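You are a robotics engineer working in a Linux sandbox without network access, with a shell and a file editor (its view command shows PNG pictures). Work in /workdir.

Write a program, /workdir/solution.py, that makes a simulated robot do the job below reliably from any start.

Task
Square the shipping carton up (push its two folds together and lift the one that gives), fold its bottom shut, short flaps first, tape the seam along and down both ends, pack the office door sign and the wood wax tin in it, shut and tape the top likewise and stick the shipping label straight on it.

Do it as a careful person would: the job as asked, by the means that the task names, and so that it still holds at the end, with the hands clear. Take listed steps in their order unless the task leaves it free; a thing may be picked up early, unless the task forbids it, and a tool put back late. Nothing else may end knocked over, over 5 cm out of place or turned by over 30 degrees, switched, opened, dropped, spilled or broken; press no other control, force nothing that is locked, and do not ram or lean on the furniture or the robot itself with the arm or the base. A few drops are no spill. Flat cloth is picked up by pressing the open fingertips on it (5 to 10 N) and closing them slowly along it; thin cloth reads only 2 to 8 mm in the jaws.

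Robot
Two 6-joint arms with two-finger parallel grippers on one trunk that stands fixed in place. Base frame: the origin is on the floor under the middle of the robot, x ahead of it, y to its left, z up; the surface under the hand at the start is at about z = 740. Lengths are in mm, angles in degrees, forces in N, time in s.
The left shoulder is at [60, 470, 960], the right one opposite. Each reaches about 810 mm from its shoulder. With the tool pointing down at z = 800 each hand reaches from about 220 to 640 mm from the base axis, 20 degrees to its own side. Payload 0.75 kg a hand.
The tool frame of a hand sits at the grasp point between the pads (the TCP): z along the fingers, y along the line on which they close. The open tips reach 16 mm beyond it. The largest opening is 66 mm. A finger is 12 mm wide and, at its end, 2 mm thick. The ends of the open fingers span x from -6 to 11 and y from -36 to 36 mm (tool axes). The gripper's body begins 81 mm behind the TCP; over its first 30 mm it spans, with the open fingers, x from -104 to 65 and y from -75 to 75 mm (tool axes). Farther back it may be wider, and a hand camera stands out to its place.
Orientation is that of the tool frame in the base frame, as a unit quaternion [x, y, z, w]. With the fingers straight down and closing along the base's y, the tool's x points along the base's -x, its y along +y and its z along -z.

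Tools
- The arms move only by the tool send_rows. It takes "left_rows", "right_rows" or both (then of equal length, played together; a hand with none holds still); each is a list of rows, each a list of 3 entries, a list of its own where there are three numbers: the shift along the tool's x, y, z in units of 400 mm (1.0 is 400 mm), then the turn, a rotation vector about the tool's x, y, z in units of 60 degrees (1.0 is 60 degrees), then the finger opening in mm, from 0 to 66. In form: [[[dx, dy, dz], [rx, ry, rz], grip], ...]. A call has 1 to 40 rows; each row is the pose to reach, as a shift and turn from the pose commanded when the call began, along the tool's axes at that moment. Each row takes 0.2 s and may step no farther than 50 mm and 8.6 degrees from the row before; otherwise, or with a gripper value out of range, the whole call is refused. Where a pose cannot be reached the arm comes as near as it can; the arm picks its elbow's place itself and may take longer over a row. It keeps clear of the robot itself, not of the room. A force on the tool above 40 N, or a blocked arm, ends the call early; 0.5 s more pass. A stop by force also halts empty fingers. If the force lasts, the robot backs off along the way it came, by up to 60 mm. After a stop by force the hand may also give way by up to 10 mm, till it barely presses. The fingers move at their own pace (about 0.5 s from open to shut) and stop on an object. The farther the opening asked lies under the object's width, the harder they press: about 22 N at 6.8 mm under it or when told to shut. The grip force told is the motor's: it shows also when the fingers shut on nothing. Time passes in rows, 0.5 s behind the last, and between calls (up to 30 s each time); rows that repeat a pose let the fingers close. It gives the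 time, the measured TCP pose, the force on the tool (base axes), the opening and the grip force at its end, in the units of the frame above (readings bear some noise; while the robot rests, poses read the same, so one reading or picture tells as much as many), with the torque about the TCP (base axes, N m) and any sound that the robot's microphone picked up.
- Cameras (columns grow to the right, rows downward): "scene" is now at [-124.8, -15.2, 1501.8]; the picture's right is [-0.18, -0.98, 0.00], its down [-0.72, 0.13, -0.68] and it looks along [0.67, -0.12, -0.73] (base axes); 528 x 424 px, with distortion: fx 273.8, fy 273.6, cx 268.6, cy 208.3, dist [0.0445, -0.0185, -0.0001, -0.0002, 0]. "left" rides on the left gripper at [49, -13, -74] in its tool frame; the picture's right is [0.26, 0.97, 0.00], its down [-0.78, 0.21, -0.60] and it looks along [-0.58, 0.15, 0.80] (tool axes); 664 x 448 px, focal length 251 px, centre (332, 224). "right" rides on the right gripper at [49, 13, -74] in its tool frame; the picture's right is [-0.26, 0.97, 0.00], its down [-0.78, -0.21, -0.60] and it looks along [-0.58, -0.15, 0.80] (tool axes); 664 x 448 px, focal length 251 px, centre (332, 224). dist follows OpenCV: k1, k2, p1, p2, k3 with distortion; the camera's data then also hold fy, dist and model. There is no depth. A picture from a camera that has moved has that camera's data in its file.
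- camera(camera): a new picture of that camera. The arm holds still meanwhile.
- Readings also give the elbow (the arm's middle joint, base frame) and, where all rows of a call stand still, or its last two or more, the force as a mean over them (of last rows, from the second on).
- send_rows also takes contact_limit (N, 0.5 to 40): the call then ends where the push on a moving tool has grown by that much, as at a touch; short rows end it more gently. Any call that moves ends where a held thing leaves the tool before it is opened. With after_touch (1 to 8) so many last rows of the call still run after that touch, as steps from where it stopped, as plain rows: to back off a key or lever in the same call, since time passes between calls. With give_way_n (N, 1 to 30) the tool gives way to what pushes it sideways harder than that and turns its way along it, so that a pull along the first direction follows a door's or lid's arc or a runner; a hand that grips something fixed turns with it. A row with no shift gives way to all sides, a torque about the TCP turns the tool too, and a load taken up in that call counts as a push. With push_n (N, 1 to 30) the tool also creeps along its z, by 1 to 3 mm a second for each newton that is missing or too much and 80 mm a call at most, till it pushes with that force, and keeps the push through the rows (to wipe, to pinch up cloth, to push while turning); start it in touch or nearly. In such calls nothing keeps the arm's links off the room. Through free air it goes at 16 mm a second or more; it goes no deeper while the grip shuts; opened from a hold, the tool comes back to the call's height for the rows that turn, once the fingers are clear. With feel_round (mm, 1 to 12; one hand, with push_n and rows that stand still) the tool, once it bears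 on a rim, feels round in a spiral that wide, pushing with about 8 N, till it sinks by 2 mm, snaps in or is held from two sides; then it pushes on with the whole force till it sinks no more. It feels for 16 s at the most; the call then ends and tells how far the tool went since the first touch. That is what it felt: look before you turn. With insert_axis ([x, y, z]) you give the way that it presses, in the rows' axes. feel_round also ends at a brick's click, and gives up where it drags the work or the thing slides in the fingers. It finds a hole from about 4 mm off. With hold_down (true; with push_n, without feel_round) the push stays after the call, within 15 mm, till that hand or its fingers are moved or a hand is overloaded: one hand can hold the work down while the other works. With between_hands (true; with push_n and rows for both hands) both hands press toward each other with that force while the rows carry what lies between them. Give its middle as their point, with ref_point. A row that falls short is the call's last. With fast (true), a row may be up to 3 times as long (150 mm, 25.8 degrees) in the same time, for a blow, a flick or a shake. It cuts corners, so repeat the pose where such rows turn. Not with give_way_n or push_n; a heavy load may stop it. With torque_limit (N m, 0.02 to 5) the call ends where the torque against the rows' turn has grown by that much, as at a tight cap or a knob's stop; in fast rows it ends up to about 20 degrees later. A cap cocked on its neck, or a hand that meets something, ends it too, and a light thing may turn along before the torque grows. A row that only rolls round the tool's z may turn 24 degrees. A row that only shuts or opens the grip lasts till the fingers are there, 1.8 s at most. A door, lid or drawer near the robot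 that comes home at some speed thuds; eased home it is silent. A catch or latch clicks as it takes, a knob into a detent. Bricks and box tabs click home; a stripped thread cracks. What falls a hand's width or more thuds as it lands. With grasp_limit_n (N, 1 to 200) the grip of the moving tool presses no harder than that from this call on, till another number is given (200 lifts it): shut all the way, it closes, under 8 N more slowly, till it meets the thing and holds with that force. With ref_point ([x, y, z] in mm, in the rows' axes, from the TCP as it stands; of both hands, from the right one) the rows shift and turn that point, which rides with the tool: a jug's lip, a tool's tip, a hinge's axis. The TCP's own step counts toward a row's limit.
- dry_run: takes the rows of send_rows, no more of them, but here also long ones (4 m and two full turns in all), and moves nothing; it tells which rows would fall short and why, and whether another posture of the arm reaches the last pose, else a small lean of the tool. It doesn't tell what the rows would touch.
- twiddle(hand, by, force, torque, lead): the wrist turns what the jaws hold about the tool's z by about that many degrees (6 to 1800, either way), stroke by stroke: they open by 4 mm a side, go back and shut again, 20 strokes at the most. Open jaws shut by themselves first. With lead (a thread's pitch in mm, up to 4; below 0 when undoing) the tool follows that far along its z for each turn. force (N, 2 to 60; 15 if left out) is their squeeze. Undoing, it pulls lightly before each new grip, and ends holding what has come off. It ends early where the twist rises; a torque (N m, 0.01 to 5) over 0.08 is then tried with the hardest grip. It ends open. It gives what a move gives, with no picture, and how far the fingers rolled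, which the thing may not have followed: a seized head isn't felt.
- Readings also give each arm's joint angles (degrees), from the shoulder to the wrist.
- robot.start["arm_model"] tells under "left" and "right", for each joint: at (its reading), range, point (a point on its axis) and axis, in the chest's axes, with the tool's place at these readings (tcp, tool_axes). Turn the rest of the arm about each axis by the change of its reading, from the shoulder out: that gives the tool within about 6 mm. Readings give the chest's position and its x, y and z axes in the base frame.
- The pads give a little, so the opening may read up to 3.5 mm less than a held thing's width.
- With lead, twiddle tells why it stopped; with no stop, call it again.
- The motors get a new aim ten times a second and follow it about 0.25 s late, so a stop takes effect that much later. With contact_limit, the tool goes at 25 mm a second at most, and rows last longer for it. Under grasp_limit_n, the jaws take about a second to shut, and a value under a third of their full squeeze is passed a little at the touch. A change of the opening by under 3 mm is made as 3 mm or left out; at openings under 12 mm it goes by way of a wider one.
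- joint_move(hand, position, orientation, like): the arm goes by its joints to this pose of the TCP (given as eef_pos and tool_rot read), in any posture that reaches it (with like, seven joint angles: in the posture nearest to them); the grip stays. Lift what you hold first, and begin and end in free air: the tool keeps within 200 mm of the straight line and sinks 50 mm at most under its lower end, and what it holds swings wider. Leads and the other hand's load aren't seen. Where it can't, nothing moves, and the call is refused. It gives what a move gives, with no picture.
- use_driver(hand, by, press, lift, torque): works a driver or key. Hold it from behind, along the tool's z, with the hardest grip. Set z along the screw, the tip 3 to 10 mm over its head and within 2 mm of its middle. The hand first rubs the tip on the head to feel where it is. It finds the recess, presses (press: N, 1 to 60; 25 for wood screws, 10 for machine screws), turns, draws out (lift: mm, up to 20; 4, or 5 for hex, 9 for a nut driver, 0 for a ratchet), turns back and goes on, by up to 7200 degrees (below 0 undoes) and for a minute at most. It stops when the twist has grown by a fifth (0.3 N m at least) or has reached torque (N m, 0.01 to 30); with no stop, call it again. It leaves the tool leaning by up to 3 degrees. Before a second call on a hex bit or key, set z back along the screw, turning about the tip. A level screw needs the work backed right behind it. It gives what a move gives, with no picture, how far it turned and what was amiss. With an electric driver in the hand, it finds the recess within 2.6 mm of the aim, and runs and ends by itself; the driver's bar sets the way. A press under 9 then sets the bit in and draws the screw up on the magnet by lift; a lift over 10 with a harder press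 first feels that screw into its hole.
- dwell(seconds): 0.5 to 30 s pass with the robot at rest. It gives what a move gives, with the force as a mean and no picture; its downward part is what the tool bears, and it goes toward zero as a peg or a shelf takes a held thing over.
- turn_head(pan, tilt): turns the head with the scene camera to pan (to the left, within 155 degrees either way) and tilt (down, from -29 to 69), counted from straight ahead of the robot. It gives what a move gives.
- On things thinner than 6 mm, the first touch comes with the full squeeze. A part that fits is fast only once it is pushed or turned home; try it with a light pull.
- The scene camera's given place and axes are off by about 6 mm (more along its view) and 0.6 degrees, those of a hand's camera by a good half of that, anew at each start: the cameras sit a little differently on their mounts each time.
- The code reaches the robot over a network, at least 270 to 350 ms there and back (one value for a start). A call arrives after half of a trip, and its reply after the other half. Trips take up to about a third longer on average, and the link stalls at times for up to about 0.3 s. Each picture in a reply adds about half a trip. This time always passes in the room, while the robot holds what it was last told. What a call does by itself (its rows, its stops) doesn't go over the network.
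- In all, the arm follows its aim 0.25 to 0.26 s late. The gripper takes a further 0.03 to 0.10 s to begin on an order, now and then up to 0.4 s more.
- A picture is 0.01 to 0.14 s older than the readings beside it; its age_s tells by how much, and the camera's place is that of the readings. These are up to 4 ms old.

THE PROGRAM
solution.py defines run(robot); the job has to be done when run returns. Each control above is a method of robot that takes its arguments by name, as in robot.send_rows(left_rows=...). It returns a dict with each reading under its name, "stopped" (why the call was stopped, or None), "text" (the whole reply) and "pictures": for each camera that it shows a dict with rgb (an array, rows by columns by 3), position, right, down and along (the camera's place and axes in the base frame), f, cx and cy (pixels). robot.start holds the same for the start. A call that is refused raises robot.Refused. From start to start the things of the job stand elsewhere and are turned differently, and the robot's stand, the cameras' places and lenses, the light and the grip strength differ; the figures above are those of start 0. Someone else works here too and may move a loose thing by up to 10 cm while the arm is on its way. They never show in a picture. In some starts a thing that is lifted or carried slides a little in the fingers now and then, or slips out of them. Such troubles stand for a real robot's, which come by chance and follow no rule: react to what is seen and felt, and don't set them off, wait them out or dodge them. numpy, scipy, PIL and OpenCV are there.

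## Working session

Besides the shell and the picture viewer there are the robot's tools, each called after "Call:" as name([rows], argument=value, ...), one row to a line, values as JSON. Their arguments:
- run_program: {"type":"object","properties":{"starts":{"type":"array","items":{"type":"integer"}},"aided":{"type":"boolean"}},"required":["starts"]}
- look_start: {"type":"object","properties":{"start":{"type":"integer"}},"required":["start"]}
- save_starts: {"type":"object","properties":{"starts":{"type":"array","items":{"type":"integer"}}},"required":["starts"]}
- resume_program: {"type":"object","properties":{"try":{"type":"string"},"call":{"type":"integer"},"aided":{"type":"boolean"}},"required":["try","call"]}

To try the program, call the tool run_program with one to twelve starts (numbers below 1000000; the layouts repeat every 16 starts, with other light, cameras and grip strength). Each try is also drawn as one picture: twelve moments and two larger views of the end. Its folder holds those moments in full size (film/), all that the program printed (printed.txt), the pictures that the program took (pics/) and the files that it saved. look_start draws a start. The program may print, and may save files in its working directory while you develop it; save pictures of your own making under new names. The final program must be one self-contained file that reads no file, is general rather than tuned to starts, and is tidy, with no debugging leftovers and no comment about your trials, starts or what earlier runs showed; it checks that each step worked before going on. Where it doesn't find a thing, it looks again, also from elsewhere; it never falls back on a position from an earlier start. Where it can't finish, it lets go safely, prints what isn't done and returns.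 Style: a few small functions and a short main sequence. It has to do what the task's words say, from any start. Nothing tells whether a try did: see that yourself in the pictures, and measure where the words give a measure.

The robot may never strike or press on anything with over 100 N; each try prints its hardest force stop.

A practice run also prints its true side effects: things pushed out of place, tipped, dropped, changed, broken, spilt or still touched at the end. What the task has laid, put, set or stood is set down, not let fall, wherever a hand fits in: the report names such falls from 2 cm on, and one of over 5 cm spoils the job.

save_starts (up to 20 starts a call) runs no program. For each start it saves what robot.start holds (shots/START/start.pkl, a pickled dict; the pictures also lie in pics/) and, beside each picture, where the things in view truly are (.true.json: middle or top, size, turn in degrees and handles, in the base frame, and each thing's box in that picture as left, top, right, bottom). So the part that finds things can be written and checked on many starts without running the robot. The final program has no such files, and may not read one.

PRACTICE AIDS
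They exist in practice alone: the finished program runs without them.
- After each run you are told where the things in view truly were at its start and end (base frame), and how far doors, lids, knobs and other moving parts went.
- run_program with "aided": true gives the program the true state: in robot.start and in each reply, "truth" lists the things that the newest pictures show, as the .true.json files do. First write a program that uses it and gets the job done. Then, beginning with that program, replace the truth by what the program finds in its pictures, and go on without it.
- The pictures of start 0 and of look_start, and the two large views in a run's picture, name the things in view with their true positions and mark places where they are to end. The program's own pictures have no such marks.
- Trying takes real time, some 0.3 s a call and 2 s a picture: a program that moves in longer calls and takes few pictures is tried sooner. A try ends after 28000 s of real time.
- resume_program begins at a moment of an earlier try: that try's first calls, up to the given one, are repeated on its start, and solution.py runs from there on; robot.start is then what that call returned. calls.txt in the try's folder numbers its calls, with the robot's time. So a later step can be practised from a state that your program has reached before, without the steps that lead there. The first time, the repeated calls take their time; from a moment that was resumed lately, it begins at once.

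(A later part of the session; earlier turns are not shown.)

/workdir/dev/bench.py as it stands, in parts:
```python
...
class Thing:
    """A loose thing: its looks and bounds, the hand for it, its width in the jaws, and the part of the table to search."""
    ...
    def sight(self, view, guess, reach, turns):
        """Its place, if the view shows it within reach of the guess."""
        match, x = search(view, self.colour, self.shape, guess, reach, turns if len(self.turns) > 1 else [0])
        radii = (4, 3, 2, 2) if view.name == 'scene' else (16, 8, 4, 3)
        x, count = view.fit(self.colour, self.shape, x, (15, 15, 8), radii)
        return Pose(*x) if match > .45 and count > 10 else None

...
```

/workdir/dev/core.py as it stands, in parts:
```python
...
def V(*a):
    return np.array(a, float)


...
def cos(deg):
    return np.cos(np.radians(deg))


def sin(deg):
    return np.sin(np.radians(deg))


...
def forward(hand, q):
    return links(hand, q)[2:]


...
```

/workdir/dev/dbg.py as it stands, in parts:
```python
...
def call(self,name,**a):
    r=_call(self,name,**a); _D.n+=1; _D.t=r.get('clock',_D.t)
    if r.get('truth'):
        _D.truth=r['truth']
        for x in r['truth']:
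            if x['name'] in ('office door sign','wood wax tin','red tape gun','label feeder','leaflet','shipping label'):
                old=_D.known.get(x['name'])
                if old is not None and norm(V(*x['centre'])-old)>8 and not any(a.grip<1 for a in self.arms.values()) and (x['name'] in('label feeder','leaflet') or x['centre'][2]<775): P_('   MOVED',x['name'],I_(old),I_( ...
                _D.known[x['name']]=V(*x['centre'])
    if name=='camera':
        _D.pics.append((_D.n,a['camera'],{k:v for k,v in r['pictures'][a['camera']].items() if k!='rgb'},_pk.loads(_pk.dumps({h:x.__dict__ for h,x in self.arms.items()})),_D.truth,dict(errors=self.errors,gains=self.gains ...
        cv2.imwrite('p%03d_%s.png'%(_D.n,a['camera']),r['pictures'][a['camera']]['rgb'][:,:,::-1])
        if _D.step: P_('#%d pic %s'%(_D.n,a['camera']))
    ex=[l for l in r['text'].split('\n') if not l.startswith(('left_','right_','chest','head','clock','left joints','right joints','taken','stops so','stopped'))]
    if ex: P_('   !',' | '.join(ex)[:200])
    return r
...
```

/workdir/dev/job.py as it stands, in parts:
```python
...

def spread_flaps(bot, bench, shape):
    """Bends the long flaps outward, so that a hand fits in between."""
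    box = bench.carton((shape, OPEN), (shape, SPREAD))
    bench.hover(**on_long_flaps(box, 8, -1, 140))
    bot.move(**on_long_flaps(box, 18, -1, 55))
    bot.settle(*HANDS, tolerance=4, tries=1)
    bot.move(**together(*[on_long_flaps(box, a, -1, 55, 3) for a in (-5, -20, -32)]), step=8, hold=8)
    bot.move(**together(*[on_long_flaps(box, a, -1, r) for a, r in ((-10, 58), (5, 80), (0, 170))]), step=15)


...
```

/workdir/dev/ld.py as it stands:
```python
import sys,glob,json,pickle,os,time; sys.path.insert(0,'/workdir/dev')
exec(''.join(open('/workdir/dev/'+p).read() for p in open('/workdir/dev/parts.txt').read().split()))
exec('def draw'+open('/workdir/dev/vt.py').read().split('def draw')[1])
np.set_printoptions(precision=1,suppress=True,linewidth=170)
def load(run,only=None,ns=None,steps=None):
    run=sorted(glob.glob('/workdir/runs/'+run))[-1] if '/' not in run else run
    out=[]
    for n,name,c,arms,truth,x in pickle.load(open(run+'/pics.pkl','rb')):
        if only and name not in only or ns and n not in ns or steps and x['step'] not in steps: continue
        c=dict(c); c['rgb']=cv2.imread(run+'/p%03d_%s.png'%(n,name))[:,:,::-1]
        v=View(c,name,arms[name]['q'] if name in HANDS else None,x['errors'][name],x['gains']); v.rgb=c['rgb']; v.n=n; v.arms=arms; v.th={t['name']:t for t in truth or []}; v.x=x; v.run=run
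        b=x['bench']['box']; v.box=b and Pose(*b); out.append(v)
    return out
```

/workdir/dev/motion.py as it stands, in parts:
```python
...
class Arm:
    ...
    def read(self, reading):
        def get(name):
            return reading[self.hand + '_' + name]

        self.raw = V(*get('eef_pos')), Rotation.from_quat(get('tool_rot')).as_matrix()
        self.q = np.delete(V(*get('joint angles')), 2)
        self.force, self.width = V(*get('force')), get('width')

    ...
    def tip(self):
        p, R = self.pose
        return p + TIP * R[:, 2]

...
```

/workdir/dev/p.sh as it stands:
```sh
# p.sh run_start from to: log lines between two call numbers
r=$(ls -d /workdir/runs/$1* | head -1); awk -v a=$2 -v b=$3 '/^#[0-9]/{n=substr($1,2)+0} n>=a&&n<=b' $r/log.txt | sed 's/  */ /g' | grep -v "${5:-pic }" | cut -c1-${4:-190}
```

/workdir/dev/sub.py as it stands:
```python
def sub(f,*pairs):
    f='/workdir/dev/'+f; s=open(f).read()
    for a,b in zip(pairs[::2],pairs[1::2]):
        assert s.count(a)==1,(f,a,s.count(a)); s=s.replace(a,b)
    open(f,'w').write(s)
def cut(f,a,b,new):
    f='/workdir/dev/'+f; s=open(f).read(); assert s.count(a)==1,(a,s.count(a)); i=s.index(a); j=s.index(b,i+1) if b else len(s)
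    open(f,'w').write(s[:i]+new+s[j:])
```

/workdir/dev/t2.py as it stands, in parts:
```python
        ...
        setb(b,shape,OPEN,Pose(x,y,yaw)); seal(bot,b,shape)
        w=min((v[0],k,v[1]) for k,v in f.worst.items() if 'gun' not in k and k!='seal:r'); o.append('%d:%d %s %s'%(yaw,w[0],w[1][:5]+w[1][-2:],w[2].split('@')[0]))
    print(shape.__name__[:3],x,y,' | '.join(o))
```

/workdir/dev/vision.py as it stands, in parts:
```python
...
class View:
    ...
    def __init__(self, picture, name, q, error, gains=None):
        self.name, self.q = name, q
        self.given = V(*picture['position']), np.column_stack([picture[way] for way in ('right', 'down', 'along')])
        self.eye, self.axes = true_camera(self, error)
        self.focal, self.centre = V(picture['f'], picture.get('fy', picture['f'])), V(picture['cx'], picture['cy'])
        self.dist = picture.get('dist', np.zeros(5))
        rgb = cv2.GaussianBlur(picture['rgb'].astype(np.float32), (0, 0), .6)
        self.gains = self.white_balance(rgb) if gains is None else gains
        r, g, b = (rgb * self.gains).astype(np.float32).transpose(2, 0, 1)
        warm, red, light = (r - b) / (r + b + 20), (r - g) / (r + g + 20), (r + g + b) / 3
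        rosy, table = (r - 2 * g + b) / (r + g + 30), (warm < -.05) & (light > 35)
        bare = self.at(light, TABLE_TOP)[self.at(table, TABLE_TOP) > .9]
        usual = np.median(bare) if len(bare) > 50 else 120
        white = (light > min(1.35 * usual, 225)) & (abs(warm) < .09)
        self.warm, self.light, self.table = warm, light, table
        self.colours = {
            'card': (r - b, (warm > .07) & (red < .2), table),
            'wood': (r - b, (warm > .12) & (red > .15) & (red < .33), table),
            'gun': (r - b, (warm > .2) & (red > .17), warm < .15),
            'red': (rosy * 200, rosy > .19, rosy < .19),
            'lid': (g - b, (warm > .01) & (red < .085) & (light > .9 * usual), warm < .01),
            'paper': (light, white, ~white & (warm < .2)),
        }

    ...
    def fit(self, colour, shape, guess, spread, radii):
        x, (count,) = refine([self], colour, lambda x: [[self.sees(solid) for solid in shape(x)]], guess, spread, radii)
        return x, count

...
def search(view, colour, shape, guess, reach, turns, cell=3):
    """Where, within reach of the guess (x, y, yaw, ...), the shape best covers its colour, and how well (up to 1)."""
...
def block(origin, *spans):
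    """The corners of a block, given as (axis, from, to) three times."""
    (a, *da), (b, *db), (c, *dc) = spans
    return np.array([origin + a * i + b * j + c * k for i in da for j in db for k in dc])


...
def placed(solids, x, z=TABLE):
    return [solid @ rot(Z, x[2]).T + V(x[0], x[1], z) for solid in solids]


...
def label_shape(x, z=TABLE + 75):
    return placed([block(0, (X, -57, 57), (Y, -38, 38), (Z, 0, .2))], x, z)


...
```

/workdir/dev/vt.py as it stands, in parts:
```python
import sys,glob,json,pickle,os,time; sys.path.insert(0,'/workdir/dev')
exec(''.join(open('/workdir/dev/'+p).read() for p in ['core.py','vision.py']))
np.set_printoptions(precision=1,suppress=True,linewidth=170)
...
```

```bash
cd /workdir; sh dev/p.sh 080_start8 412 426 200; echo; sh dev/p.sh 080_start8 535 597 130 | cut -c1-170 | awk '{print}' | grep -v "^ *!" | sed 's/Btf=.*C\[/C[/' | cut -c1-125
```

```text
 CARTON upright 0.81 [349 -79 -38 86 -7 90 -6 -2] C[298 -135 793] y141 t90 ftf=-8
=== 15 fold the second short top flap #412 998s
 CARTON upright 0.81 [349 -80 -38 86 -7 90 -6 -1] C[298 -135 793] y141 t90 ftf=-8
#414 1006s fold_short_flap L[223 234 1025] e[-1 5 -7] F[-2 3 -2] w0 R[362 -223 962] e[-4 -4 -8] F[-3 -3 -1] w48 Btf=-6 C[298 -135 793] y141 t90 ftf=-8 ltf=92 lw=92
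#415 1011s fold_short_flap L[209 32 985] e[1 5 -10] F[0 4 -1] w0 R[363 -222 962] e[-3 -4 -8] F[-3 -2 -1] w48 Btf=-6 C[298 -135 793] y141 t90 ftf=-8 ltf=92 lw=92
#416 1013s fold_short_flap L[206 -18 974] e[2 4 -11] F[-2 4 -1] w0 R[363 -222 962] e[-3 -4 -8] F[-2 -2 0] w48 Btf=-6 C[298 -135 793] y141 t90 ftf=-8 ltf=92 lw=92
#418 1015s fold_short_flap L[206 -21 912] e[2 2 -5] F[0 -1 1] w0 R[353 -192 887] e[0 -3 -4] F[1 1 1] w48 Btf=-6 C[298 -135 793] y141 t90 ftf=-8 ltf=92 lw=92
#419 1016s fold_short_flap L[205 -20 911] e[1 3 -6] F[-1 4 0] w0 R[352 -190 888] e[0 -1 -3] F[0 0 1] w48 Btf=-6 C[298 -135 793] y141 t90 ftf=-8 ltf=92 lw=92
#420 1017s fold_short_flap L[203 -22 911] e[-1 0 -6] F[1 0 1] w0 Btf=-6 C[298 -135 793] y141 t90 ftf=-8 ltf=92 lw=92
#421 1019s fold_short_flap R[352 -189 888] e[0 0 -3] F[2 1 2] w2 Btf=-6 C[295 -137 792] y141 t90 ftf=-9 ltf=92 lw=92
#422 1026s fold_short_flap L[276 -46 840] e[-1 -16 36] F[-1 5 22] w0 Btf=-6 C[296 -137 792] y141 t89 ftf=-9 ltf=92 lw=92 rtf=120
 depth 22.958186809126687
#424 1039s fold_short_flap L[267 -21 986] e[-1 -5 -9] F[3 -6 1] w0 Btf=-6 C[293 -134 792] y141 t89 ftf=-9 ltf=92 lw=92 rtf=72
#425 1040s fold_short_flap R[348 -187 888] e[-4 3 -3] F[0 0 1] w40 Btf=-6 C[294 -134 792] y141 t90 ftf=-7 ltf=92 lw=92 rtf=72
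#426 1042s fold_short_flap R[364 -221 970] e[-5 2 -13] F[0 1 -2] w40 Btf=-6 C[294 -134 792] y141 t90 ftf=-7 ltf=92 lw=92 rtf=72
*** TROUBLE the short flap does not go down

 SIGHT tape gun scene 0.77 [515 -461 -12] err [ 5.1 -3.4 0.4]
=== 18 stick the label on #535 1329s
 CARTON upright 0.85 [355 -107 -32 85 90 90 87 90] C[308 -166 792] y147 t90 ftf=90
#537 1336s swivel L[296 47 980] e[0 5 -10] F[-2 4 -2] w66 R[403 -270 985] e[-3 -5 -9] F[-2 -2 -1] w66 C[308 -166 792] y147 
#538 1337s swivel L[296 48 980] e[0 5 -10] F[-1 3 0] w66 R[411 -261 981] e[-3 -5 -10] F[-4 0 -1] w66 C[308 -166 792] y147 t
#540 1340s swivel L[301 30 851] e[2 3 -4] F[0 -1 1] w66 R[410 -245 852] e[0 -3 -3] F[1 0 2] w66 C[308 -166 792] y147 t90 ft
#541 1341s swivel L[298 30 849] e[-1 2 -6] F[0 0 0] w66 R[409 -241 851] e[-1 0 -4] F[0 0 0] w66 C[308 -166 792] y147 t90 ft
#542 1342s swivel L[297 30 849] e[-2 3 -6] F[0 0 -2] w66 R[407 -241 851] e[-3 0 -4] F[1 0 0] w66 C[308 -166 792] y147 t90 f
 MOVED office door sign [378 -77 759] [380 -108 759] 0
 MOVED wood wax tin [340 -137 757] [336 -164 757] 0
#543 1345s swivel L[325 -29 849] e[-6 0 -1] F[-3 6 1] w66 R[385 -250 847] e[-2 3 -3] F[4 3 -1] w66 C[301 -191 792] y141 t90
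#544 1348s swivel L[325 22 977] e[-4 -4 -13] F[0 0 -2] w66 R[385 -306 982] e[-4 2 -8] F[0 0 -3] w66 C[302 -191 792] y141 t9
#545 1354s carton L[240 429 1068] e[0 -1 -2] F[1 -2 2] w66 R[230 -489 1069] e[0 1 -1] F[1 0 2] w66 C[302 -191 792] y141 t90 f
 CARTON upright 0.89 [354 -137 -38 85 90 90 87 90] C[302 -191 792] y141 t90 ftf=90 ltf=92 lw=92
 SIGHT label scene 0.85 [604 177 -26] err [ 4.6 -2.5 0.6]
(15, -1) 10.5
#548 1359s glance L[520 226 1089] e[0 4 -11] F[-5 2 -2] w66 C[302 -191 792] y141 t90 ftf=90 ltf=92 lw=92
#550 1364s take_label L[512 215 999] e[0 2 -6] F[2 0 1] w30 C[302 -191 792] y141 t90 ftf=90 lw=92 rtf=94
#551 1368s take_label L[504 204 912] e[-3 -1 -11] F[1 -2 -1] w30 C[302 -191 792] y141 t90 ftf=90 lw=92 rtf=94
#552 1371s take_label L[499 201 865] e[-4 0 -15] F[2 -2 -2] w30 C[302 -191 792] y141 t90 ftf=90 lw=92 rtf=94
#554 1373s take_label L[502 202 812] e[-6 2 -9] F[-1 1 2] w30 C[302 -191 792] y141 t90 ftf=90 lw=92 rtf=94
#555 1374s take_label L[508 199 816] e[0 -1 -4] F[-2 1 0] w30 C[302 -191 792] y141 t90 ftf=90 lw=92 rtf=94
#556 1375s take_label L[509 200 817] e[1 0 -3] F[0 0 -2] w30 C[302 -191 792] y141 t90 ftf=90 lw=92 rtf=94
#557 1376s take_label L[509 200 819] e[1 0 -1] F[1 -1 -3] w30 C[302 -191 792] y141 t90 ftf=90 lw=92 rtf=94
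#558 1378s take_label L[547 192 826] e[0 0 6] F[-3 1 3] w30 C[302 -191 792] y141 t90 ftf=90 lw=92 rtf=94
#559 1379s take_label L[547 192 820] e[0 0 -1] F[-2 1 2] w30 C[302 -191 792] y141 t90 ftf=90 lw=92 rtf=94
#560 1381s take_label L[549 191 828] e[2 -1 7] F[-8 6 8] w0 C[302 -191 792] y141 t90 ftf=90 lw=92 rtf=94
#561 1388s take_label L[522 202 958] e[4 4 -12] F[0 0 -2] w0 C[302 -191 792] y141 t90 ftf=90 lw=92 rtf=94
#564 1392s stick_label L[332 -88 968] e[0 4 -13] F[0 5 0] w0 C[302 -191 792] y141 t90 ftf=90 lw=92 rtf=94
#566 1394s stick_label L[331 -91 917] e[0 1 -9] F[0 -1 1] w0 C[302 -191 792] y141 t90 ftf=90 lw=92 rtf=94
#567 1395s stick_label L[331 -90 917] e[0 2 -9] F[0 -1 0] w0 C[302 -191 792] y141 t90 ftf=90 lw=92 rtf=94
#568 1396s stick_label L[332 -90 918] e[0 2 -8] F[0 1 -1] w0 C[302 -191 792] y141 t90 ftf=90 lw=92 rtf=94
#569 1397s stick_label L[332 -92 920] e[1 0 -6] F[0 0 -2] w0 C[302 -191 792] y141 t90 ftf=90 lw=92 rtf=94
#572 1402s stick_label L[315 -80 873] e[-1 0 14] F[0 5 2] w0 C[302 -191 792] y141 t90 ftf=90 lw=92 rtf=94
#575 1407s stick_label R[403 -141 933] e[-3 -5 -10] F[-3 -3 -1] w0 C[302 -192 792] y141 t90 ftf=90 lw=92 rtf=94
#576 1408s tap R[404 -138 881] e[-2 -1 -4] F[2 1 2] w0 C[302 -192 792] y141 t90 ftf=90 lw=92 rtf=94
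#577 1410s tap R[403 -140 863] e[0 0 9] F[-2 -5 17] w0 C[302 -192 792] y141 t90 ftf=90 lw=92 rtf=94
#578 1412s tap R[401 -141 867] e[-5 -5 -18] F[0 0 -1] w0 C[302 -192 792] y141 t90 ftf=90 lw=92 rtf=94
#579 1413s tap R[381 -121 869] e[-1 -3 -16] F[4 3 0] w0 C[302 -192 792] y141 t90 ftf=90 lw=92 rtf=94
#580 1416s tap R[381 -121 863] e[1 0 9] F[-1 -4 19] w0 C[302 -192 793] y141 t90 ftf=90 lw=92 rtf=94
#581 1417s tap R[378 -124 866] e[-4 -7 -19] F[0 0 -2] w0 C[302 -192 792] y141 t90 ftf=90 lw=92 rtf=94
#582 1418s tap R[359 -104 869] e[1 -5 -16] F[4 3 -1] w0 C[302 -192 792] y141 t90 ftf=90 lw=92 rtf=94
#583 1421s tap R[358 -102 864] e[2 1 10] F[-2 -3 19] w0 C[301 -191 793] y141 t90 ftf=90 lw=92 rtf=94
#584 1422s tap R[355 -106 866] e[-3 -6 -18] F[0 -1 -1] w0 C[301 -192 792] y141 t90 ftf=90 lw=92 rtf=94
#586 1424s stick_label L[315 -80 866] e[-2 0 7] F[0 0 -1] w12 C[300 -191 792] y141 t90 ftf=90 lw=92 rtf=94
#587 1428s stick_label L[260 -64 929] e[1 -4 5] F[0 -4 -2] w12 C[326 -151 792] y-161 t90 ftf=90 lw=92 rtf=94
#588 1429s tap R[334 -86 868] e[-1 -5 -16] F[2 2 -2] w0 C[326 -151 793] y-161 t90 ftf=90 lw=92 rtf=94
#589 1431s tap R[335 -84 863] e[2 0 9] F[-1 -3 19] w0 C[326 -151 792] y-161 t90 ftf=90 lw=92 rtf=94
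#590 1433s tap R[332 -88 866] e[-3 -7 -19] F[-1 -1 -2] w0 C[326 -151 792] y-161 t90 ftf=90 lw=92 rtf=94
#591 1434s stick_label R[334 -85 943] e[-1 -4 -21] F[-1 -1 -2] w0 C[326 -151 792] y-161 t90 ftf=90 lw=92 rtf=94
#592 1439s carton L[250 92 975] e[-3 -2 -13] F[-1 -4 0] w12 R[273 -320 1023] e[0 2 -3] F[1 2 1] w0 C[326 -151 792] y-161 t9
#593 1444s carton L[245 260 1025] e[-1 -2 -5] F[1 -2 0] w12 R[229 -491 1066] e[-1 -1 -4] F[-1 0 -1] w0 C[326 -151 792] y-16
#594 1449s carton L[239 430 1067] e[-1 0 -3] F[1 -1 0] w12 R[229 -491 1066] e[-1 -1 -4] F[0 0 -1] w0 C[326 -151 792] y-161 t9
 CARTON upright 0.21 [306 -71 -15 103 85 90 90 90] ftf=90 rtf=94
 CARTON upright 0.72 [305 -81 18 89 90 90 90 90] ftf=90 rtf=94
 CARTON upright 0.39 [306 -82 -95 90 90 90 90 90] ftf=90 rtf=94
 CARTON upright 0.38 [306 -82 -96 90 90 90 90 90] ftf=90 rtf=94
 CARTON upright 0.72 [305 -81 18 89 90 90 90 90] ftf=90 rtf=94
 CARTON upright 0.70 [305 -82 18 89 90 90 90 90] ftf=90 rtf=94
#596 1454s glance L[325 -20 1120] e[2 2 -12] F[-2 6 -4] w66 Btf=90 ftf=90 lw=92 rtf=94
=== end 19 #597 1454s
```

```bash
cd /workdir; CX=400 CY=0 CZ=850 ZM=.35 python3 dev/show.py 080_start8 549,553,562,563,570,571,573,574,585,595,597 3 .62; sh dev/p.sh 080_start15 483 536 130 | sed 's/Btf=.*C\[/C[/' | cut -c1-100 | grep -E "take_label|stick_label|^\(" | tail -17
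```

```text
/workdir/runs/080_start8 11
#494 1205s take_label L[406 153 817] e[1 -1 -3] F[0 -1 -2] w30 C[294 -177 792] y140 t90 ftf=90 lw=91
#495 1206s take_label L[407 153 821] e[1 -2 0] F[2 -2 -4] w30 C[294 -177 792] y140 t90 ftf=90 lw=91 
#496 1208s take_label L[443 147 827] e[-1 1 7] F[-2 2 2] w30 C[294 -177 792] y140 t90 ftf=90 lw=91 r
#497 1210s take_label L[444 144 819] e[0 -2 -1] F[-2 2 2] w30 C[294 -177 792] y140 t90 ftf=90 lw=91 
#498 1210s take_label L[446 145 820] e[1 -1 -1] F[-1 1 2] w30 C[294 -177 792] y140 t90 ftf=90 lw=91 
#499 1212s take_label L[447 144 822] e[2 -2 2] F[-5 4 5] w0 C[294 -177 792] y140 t90 ftf=90 lw=91 rt
#500 1219s take_label L[420 154 960] e[5 2 -10] F[0 0 -2] w0 C[294 -177 792] y140 t90 ftf=90 lw=91 r
#503 1222s stick_label L[327 -56 967] e[2 5 -14] F[-2 3 2] w0 C[294 -177 792] y140 t90 ftf=90 lw=91 
#505 1224s stick_label L[327 -62 920] e[2 -1 -7] F[0 -1 1] w0 C[294 -177 792] y140 t90 ftf=90 lw=91 
#506 1225s stick_label L[327 -60 917] e[2 1 -9] F[1 -3 0] w0 C[294 -177 792] y140 t90 ftf=90 lw=91 r
#507 1226s stick_label L[324 -60 919] e[-1 1 -7] F[2 -4 -3] w0 C[294 -177 792] y140 t90 ftf=90 lw=91
#508 1227s stick_label L[323 -61 924] e[-2 0 -2] F[1 -3 -2] w0 C[294 -177 792] y140 t90 ftf=90 lw=91
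#511 1232s stick_label L[306 -47 871] e[-5 2 12] F[0 4 1] w0 C[294 -177 792] y140 t90 ftf=90 lw=91 r
#514 1236s stick_label R[390 -121 933] e[-1 -5 -10] F[-3 -4 -2] w0 C[294 -177 792] y140 t90 ftf=90 l
#525 1254s stick_label L[306 -48 865] e[-5 1 6] F[0 0 0] w12 C[294 -177 792] y140 t90 ftf=90 lw=91 r
#526 1257s stick_label L[264 -12 930] e[0 -2 6] F[1 -4 -2] w12 C[268 -138 793] y147 t90 ftf=90 lw=91
#530 1263s stick_label R[320 -61 943] e[-2 -2 -22] F[0 0 -2] w0 C[268 -138 793] y147 t90 ftf=90 lw=9
```

View /tmp/m.png

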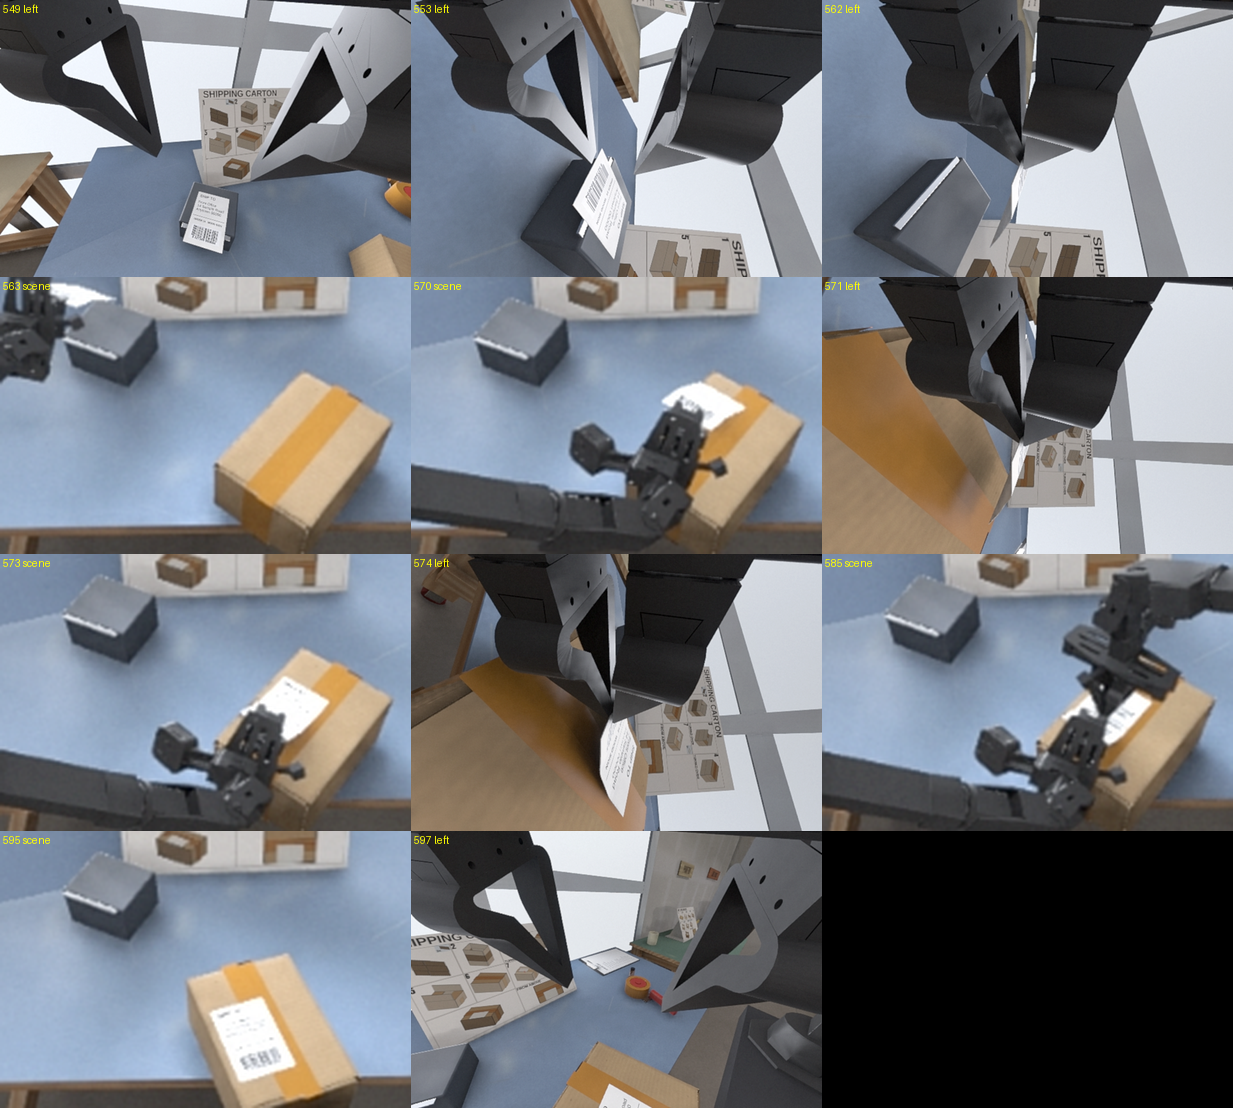

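```bash
cd /workdir; sh dev/p.sh 080_start13 64 84 110 | cut -c1-120; grep -l "left the tool\|slid\|slip" runs/0[6-8]*/log.txt | tr '\n' ' '; grep -h "left the tool\|slid\|slip" runs/0[5-8]*/log.txt | cut -c1-150 | head -20
```

```text
#64 134s set_down L[399 333 855] e[-5 3 -11] F[-1 0 -2] w66 
#65 136s find L[238 431 1064] e[-2 1 -6] F[1 1 -2] w66 
 SIGHT wax tin scene 0.88 [401 330 0] err [2.6 1. 0. ]
#68 142s close_in L[442 80 853] e[-2 5 -12] F[-2 4 0] w66 lw=2
 SIGHT door sign left 0.77 [477 87 18] err [ 2.9 -1.1 -0.6]
#70 144s pick_up L[471 90 784] e[-6 3 -11] F[-3 3 2] w66 C[469 -147 742] y-75 t0 lw=2
#71 145s pick_up L[476 86 789] e[-1 -1 -6] F[-4 3 0] w66 C[469 -147 742] y-75 t0 lw=2
#72 146s pick_up L[478 87 790] e[1 0 -5] F[3 -3 -1] w66 C[469 -147 742] y-75 t0 lw=2
#73 147s pick_up L[478 88 792] e[1 1 -3] F[5 -4 -1] w66 C[469 -147 742] y-75 t0 lw=2
#74 148s pick_up L[480 85 779] e[3 -1 18] F[-2 0 10] w66 C[469 -147 742] y-75 t0 lw=2
#75 151s pick_up L[480 87 774] e[3 0 13] F[0 0 1] w0 C[469 -147 742] y-75 t0 lw=2
*** TROUBLE the door sign was missed
#76 153s back_off L[479 87 773] e[2 0 12] F[-2 1 2] w30 C[469 -147 742] y-75 t0 lw=2
#77 157s back_off L[477 86 1038] e[6 0 8] F[-5 5 -2] w30 C[469 -147 742] y-75 t0 lw=2
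#78 159s back_off R[229 -490 1067] e[-1 0 -3] F[0 0 0] w30 C[469 -147 742] y-75 t0 lw=2
#79 161s back_off R[219 -490 1109] e[-1 0 -6] F[0 1 -2] w30 C[469 -147 742] y-75 t0 lw=2
#80 165s withdraw L[241 428 1069] e[1 -2 -1] F[0 -1 1] w30 R[229 -491 1069] e[-1 -1 -1] F[1 0 1] w30 C[469 -14
 SIGHT door sign scene 0.72 [532 162 27] err [ 3.4 -1.4 -0.2]
 SIGHT wax tin scene 0.87 [401 330 0] err [2.6 1.1 0. ]
#84 170s close_in L[500 152 855] e[-1 6 -10] F[-3 3 1] w66 C[469 -147 742] y-75 t0 lw=2
runs/067_start15/log.txt runs/073_start0/log.txt #383 820s R[ 454 -466  825] e[ 3 -2  4][ 0 -1  0] F[1 0 0] w0.0 STOP row 5 (right hand): the held thing left the tool; the commanded  Btf=90 Bw=91 C[3
#106 219s square_up R[309 -259 983] e[0 0 0] F[-1 0 -3] w23 STOP row 2 (right hand): the held thing left the tool; the comma Bbf=-1 C[318 -104 817] y-
#120 248s square_up R[284 -354 811] e[3 2 0] F[0 0 0] w32 STOP row 5 (right hand): the held thing left the tool; the comma C[309 -120 759] y-88 t9 lw=
#127 277s square_up R[280 -257 925] e[3 2 1] F[0 0 -1] w22 STOP row 7 (right hand): the held thing left the tool; the comma C[304 -59 797] y-87 t30 lw
#321 791s return_gun R[389 -542 878] e[1 0 0] F[1 0 1] w0 STOP row 9 (right hand): the held thing left the tool; the comma Bbf=90 fbf=90 lbf=91 rbf=92
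<run_path>.Trouble: stopped in row 9 (right hand): the held thing left the tool; the commanded pose is now the measured one
```

```bash
cd /workdir/dev; cat > a.py <<'E'
import re,glob,numpy as np
def arr(s): return np.array(s.split(),float)
for run in sorted(glob.glob('/workdir/runs/079*')+glob.glob('/workdir/runs/080*')):
    L=open(run+'/log.txt').read().split('\n'); s=run[-11:]; s2=''
    for i,l in enumerate(L):
        m=re.search(r'CARTON \w+ [\d.]+ \[(\S+) (\S+) (\S+)',l)
        if m: yaw=np.radians(float(m[3])); B=np.array([[np.cos(yaw),np.sin(yaw),0],[-np.sin(yaw),np.cos(yaw),0],[0,0,1]])
        if 'depth' in l:
            m=re.search(r'([LR])\[.*?\] e\[(.*?)\] F\[(.*?)\]',L[i-1]); s+=' %s%s'%(m[1],(B@arr(m[2])).round().astype(int))
        if 'shut_long_flaps' in l and re.search(r'Bbf=90|Btf=90|bf=[4-9]\d',l) and ' R[' in l and ' L[' in l and re.search(r'F\[\S+ \S+ \d\d\]',l):
            es=re.findall(r' e\[(.*?)\]',l); y0=re.search(r' y(-?\d+)',L[i-1])[1]; y1=re.search(r' y(-?\d+)',l)[1]; y2=re.search(r' y(-?\d+)',L[i+5]); 
            s2+='  L%s R%s yaw %s>%s>%s'%((B@arr(es[0])).round().astype(int),(B@arr(es[1])).round().astype(int),y0,y1,y2 and y2[1])
    print(s); print('      ',s2)
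E
python3 a.py
```

```text
/079_start0 R[-16   2  16] L[ 3  1 16]
         L[13 15 11] R[-7 -2 10] yaw 143>147>147
079_start10 R[-17   3  15] L[ 1  1 15]
         L[14 20  9] R[-10  -2  11] yaw 141>144>144
079_start13 R[-14   3   6] L[2 4 4]
       
079_start15 R[-15   0  14] L[ 0  1 16]
         L[13 15  9] R[-10  -3  11] yaw 143>147>147
/079_start8 R[-18   1  15] L[ 3  3 15]
         L[11 20  9] R[-11  -3  12] yaw 139>147>147  L[ 8  7 10] R[-6 -2 12] yaw 139>139>139
/080_start0 R[-16   3  18] L[ 1  5 15] R[-16   4  12] L[3 1 6] L[2 6 0]
         L[11 16 11] R[-6 -2 10] yaw 141>144>144
080_start13 R[-12   6   6] L[ 3  5 12]
         L[ 9 37 23] R[-6 -4 11] yaw 132>146>-167  L[-9  5 25] R[ 0 -6 20] yaw 131>152>158
080_start15 R[-17   3  15] L[ 2  1 17] R[-14   3   7] L[4 2 9]
         L[ 7 10  7] R[-8 -1 11] yaw 132>134>134
/080_start8 R[-14   4   8] L[ 3  2 16] R[-15   3   7] L[  9 -13  36] L[3 1 7]
         L[11 18 10] R[-11  -1  11] yaw 138>142>142  L[13 17 10] R[-10 -10  12] yaw 140>143>145
```

```bash
cd /workdir; for r in runs/080*; do awk '/=== (5|11) /{f=1} /=== (6|12) /{f=0} f' $r/log.txt | grep -E "spread_flaps" | sed -n '3p;4p;5p;6p' | sed 's/spread_flaps//; s/w0//g' | cut -c1-175| tail -2; done; grep -c swivel runs/080*/log.txt
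```

```text
#192 422s  L[349 -37 972] e[0 0 -10] F[-2 3 -1]  R[320 -140 976] e[0 -1 -5] F[2 2 -1]   Bbf=-2 C[373 -13 866] y157 t90 fbf=-2 ftf=1 lw=86 rbf=1
#193 426s  L[358 -6 967] e[-17 -18 -10] F[0 -10 0]  R[300 -177 980] e[-1 8 1] F[5 9 2]   Bbf=-20 Btf=2 C[366 -13 867] y146 t90 fbf=-22 ftf=1 lw=98 rbf=1
#172 376s  L[426 -44 971] e[0 1 -10] F[-3 3 -1]  R[396 -147 974] e[1 -1 -8] F[3 2 0]   Bbf=-1 C[439 -25 866] y155 t90 fbf=-1 lw=88
#173 380s  L[439 -13 971] e[-15 -18 -6] F[2 -10 3]  R[370 -181 978] e[-5 10 -1] F[7 8 0]   Bbf=-20 Btf=2 C[438 -29 866] y143 t90 fbf=-20 lw=97
#144 309s  L[351 -38 977] e[-1 -1 -5] F[-3 6 -1]  R[323 -140 978] e[1 -1 -4] F[4 3 1]   Bbf=-2 C[374 -22 866] y155 t90 fbf=-2 ftf=2 lw=89
#145 313s  L[365 -6 969] e[-15 -17 -8] F[1 -10 2]  R[297 -175 980] e[-5 8 2] F[6 8 1]   Bbf=-20 C[368 -22 866] y144 t90 fbf=-20 lw=99
#177 383s  L[369 -39 977] e[-2 -1 -4] F[-3 5 -2]  R[342 -140 977] e[1 -1 -5] F[4 2 0]   Bbf=-2 C[385 -16 866] y155 t90 fbf=-2 lw=88 rbf=1
#178 388s  L[383 -8 974] e[-15 -19 -3] F[1 -9 3]  R[317 -176 980] e[-4 8 1] F[6 9 1]   Bbf=-20 Btf=2 C[382 -21 866] y144 t90 fbf=-20 lw=97 rbf=1
runs/080_start0/log.txt:33
runs/080_start13/log.txt:19
runs/080_start15/log.txt:26
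runs/080_start8/log.txt:33
```

```bash
cd /workdir/dev; cat > a.py <<'E'
from sub import sub,cut
sub('vision.py',"'paper': (light, white, ~white & (warm < .2)),","'paper': (light, white, ~white),")
from ld import *
for run in ('080_start8','080_start15'):
    vs=load(run,steps=[18]); lab=Thing('label', 'paper', label_shape, (-57, 86, -60, 60), 'left', 0, (570, 130, 0), range(-60, 61, 5))
    for v in vs:
        t=v.th.get('shipping label'); s='%d %s %s'%(v.n,v.name,t and (t['centre'],t['yaw']+90,t.get('tilt')))
        if t and abs(t['centre'][2]-815)<1:
            g=V(*t['centre'][:2],t['yaw']+90); p=lab.sight(v,g+V(10,-10,3),120,range(-40,41,5)); s+=str(p and p.values-g)
        if t and abs(t['centre'][2]-845)<2:
            g=V(*t['centre'][:2],t['yaw']+90); lab.shape=lambda x:label_shape(x,846); p=lab.sight(v,g+V(10,-10,3),120,range(-40,41,5)); s+=str(p and p.values-g)+str(search(v,'paper',lab.shape,g,60,[0])[0])
        print(s)
E
python3 a.py
```

```text
536 scene ([599.0, 179.0, 815.0], -27.0, 0)[ 4.4 -2.4 -0.2]
539 scene ([599.0, 179.0, 815.0], -27.0, 0)None
546 scene ([599.0, 179.0, 815.0], -27.0, 0)[ 4.4 -2.4 -0.2]
547 scene ([599.0, 179.0, 815.0], -27.0, 0)[ 4.6 -2.4 -0.2]
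549 left ([599.0, 179.0, 815.0], -27.0, 0)[ 6.3 -4.2 -0.4]
553 left ([599.0, 179.0, 815.0], -27.0, 0)[ 8.  -4.3 -0.3]
562 left ([567.0, 193.0, 927.0], -27.0, 36)
563 scene ([567.0, 193.0, 928.0], -27.0, 36)
565 scene ([375.0, -111.0, 941.0], -39.0, 32)
570 scene ([377.0, -114.0, 895.0], -39.0, 31)
571 left ([377.0, -114.0, 896.0], -39.0, 31)
573 scene ([363.0, -106.0, 858.0], -39.0, 13)
574 left ([363.0, -106.0, 858.0], -39.0, 13)
585 scene ([362.0, -106.0, 854.0], -40.0, 2)
595 scene ([283.0, -54.0, 845.0], 18.0, 0)[ 2.3 -3.8  0.1]0.8306229710578918
597 left ([283.0, -54.0, 845.0], 18.0, 0)None0.23346666991710663
484 scene ([505.0, 130.0, 815.0], -12.0, 0)[-3.5  4.  -0.2]
485 scene ([505.0, 130.0, 815.0], -12.0, 0)[-3.5  4.  -0.3]
487 left ([505.0, 130.0, 815.0], -12.0, 0)[-6.7  5.1 -0.2]
491 left ([505.0, 130.0, 815.0], -12.0, 0)[-11.1   5.3  -0.1]
501 left ([471.0, 141.0, 936.0], -12.0, 35)
502 scene ([471.0, 141.0, 936.0], -12.0, 35)
504 scene ([370.0, -90.0, 946.0], -40.0, 31)
509 scene ([366.0, -95.0, 903.0], -40.0, 31)
510 left ([365.0, -95.0, 904.0], -40.0, 30)
512 scene ([352.0, -83.0, 860.0], -40.0, 16)
513 left ([352.0, -83.0, 860.0], -40.0, 16)
524 scene ([351.0, -84.0, 857.0], -41.0, 11)
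534 scene ([311.0, -37.0, 845.0], -33.0, 0)[-5.   3.2 -0.6]0.8538845181465149
536 left ([311.0, -37.0, 845.0], -33.0, 0)[-5.3  3.2 -0.4]0.4554300010204315
```

```bash
cd /workdir; python3 -c "
from PIL import Image
import glob
a=Image.open('runs/080_start8/p549_left.png').rotate(180).crop((300,130,520,310)).resize((880,720),Image.LANCZOS)
b=Image.open('runs/080_start8/p574_left.png').rotate(180).crop((350,170,530,390)).rotate(90,expand=True).resize((660,540),Image.LANCZOS)
W=Image.new('RGB',(1100,540)); W.paste(a.resize((550,450)),(0,0)); W.paste(b.resize((550,450)),(550,0)); W.crop((0,0,1100,450)).save('/tmp/m.png')"
```

```text
(no output)
```

View /tmp/m.png

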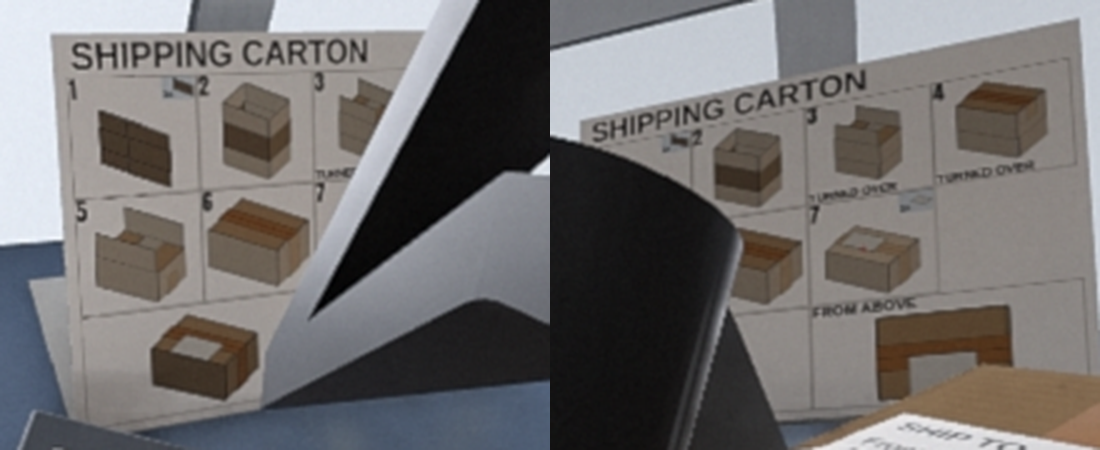

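```bash
cd /workdir/dev; cat > a.py <<'E'
from ld import *
for run,ns in (('080_start8',(565,570,546,595)),('080_start15',(504,509,485,534))):
    vs=load(run,ns=ns); tip=None
    for n in ns:
        v=[v for v in vs if v.n==n][0]
        if n in ns[:2]:
            a=v.arms['left']; p,R=forward('left',a['q']+a['offsets']); tip=p+a['base']+16*R[:,2]; yaw=v.box.yaw
        t=v.th.get('shipping label')
        for sl in (30,35,40):
            def plate(x): return placed([block(0, (X*cos(sl) - Z*sin(sl), 5, 84), (Y,-38,38), (Z,0,.2))], x, tip[2]+2)
            o=[]
            for d in (0,10,-10):
                x,c=v.fit('paper',plate,V(*tip[:2],yaw+d),(8,8,15),(6,4,3,2)); o.append('%s %d'%(x-V(*tip[:2],t['yaw']+90),c))
            print(n,sl,*o)
E
python3 a.py
```

```text
565 30 [ 8.8 -3.9 -1.4] 24 [ 8.9 -3.7 -1.3] 24 [ 9.5 -2.9 -2.8] 24
565 35 [14.6 -8.1 -1.6] 18 [14.1 -8.4 -0.6] 18 [14.8 -7.9 -2.4] 19
565 40 [10.3 -4.4  4. ] 8 [ 9.4 -5.   5.7] 6 [12.  -3.4  0.6] 9
570 30 [11.8 -3.9 -1.5] 19 [11.6 -4.5 -0.5] 20 [12.4 -3.4 -2.7] 19
570 35 [ 7.8 -0.8  3.8] 6 [ 6.6 -2.9  6.4] 7 [17.2 -7.3 -3.1] 10
570 40 [ 5.7 -0.4  7.8] 6 [ 5.2 -1.4  9.4] 6 [7.2 1.  3.8] 6
546 30 [  0.    0.  -11.4] 0 [ 0.   0.  -1.4] 0 [  0.    0.  -21.4] 0
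546 35 [  0.    0.  -11.4] 0 [ 0.   0.  -1.4] 0 [  0.    0.  -21.4] 0
546 40 [  0.    0.  -11.4] 0 [ 0.   0.  -1.4] 0 [  0.    0.  -21.4] 0
595 30 [  0.    0.  -56.4] 0 [  0.    0.  -46.4] 0 [  0.    0.  -66.4] 0
595 35 [  0.    0.  -56.4] 0 [  0.    0.  -46.4] 0 [  0.    0.  -66.4] 0
595 40 [  0.    0.  -56.4] 0 [  0.    0.  -46.4] 0 [  0.    0.  -66.4] 0
504 30 [ 7.8 -3.7 -0.6] 22 [ 7.3 -4.1  0.4] 21 [ 8.1 -3.2 -1.5] 21
504 35 [13.7 -9.9  0.1] 17 [ 13.6 -10.2   0.9] 18 [13.9 -8.9 -1.5] 16
504 40 [-0.3  1.7 11.6] 7 [-0.7  0.5 13.4] 6 [ -2.3   5.  -14.5] 4
509 30 [ 9.2 -4.1 -1. ] 17 [ 9.  -4.6 -0.1] 17 [ 9.4 -4.  -1.6] 18
509 35 [5.7 2.4 2. ] 8 [ 8.2 -2.6  3.6] 6 [14.6 -9.3 -1.6] 17
509 40 [-2.6  3.2 11.4] 5 [-2.7  3.  12.7] 6 [ -2.5   6.3 -14.2] 4
485 30 [  0.    0.  -27.9] 0 [  0.    0.  -17.9] 0 [  0.    0.  -37.9] 0
485 35 [  0.    0.  -27.9] 0 [  0.    0.  -17.9] 0 [  0.    0.  -37.9] 0
485 40 [  0.    0.  -27.9] 0 [  0.    0.  -17.9] 0 [  0.    0.  -37.9] 0
534 30 [ 0.   0.  -6.9] 0 [0.  0.  3.1] 0 [  0.    0.  -16.9] 0
534 35 [ 0.   0.  -6.9] 0 [0.  0.  3.1] 0 [  0.    0.  -16.9] 0
534 40 [ 0.   0.  -6.9] 0 [0.  0.  3.1] 0 [  0.    0.  -16.9] 0
```

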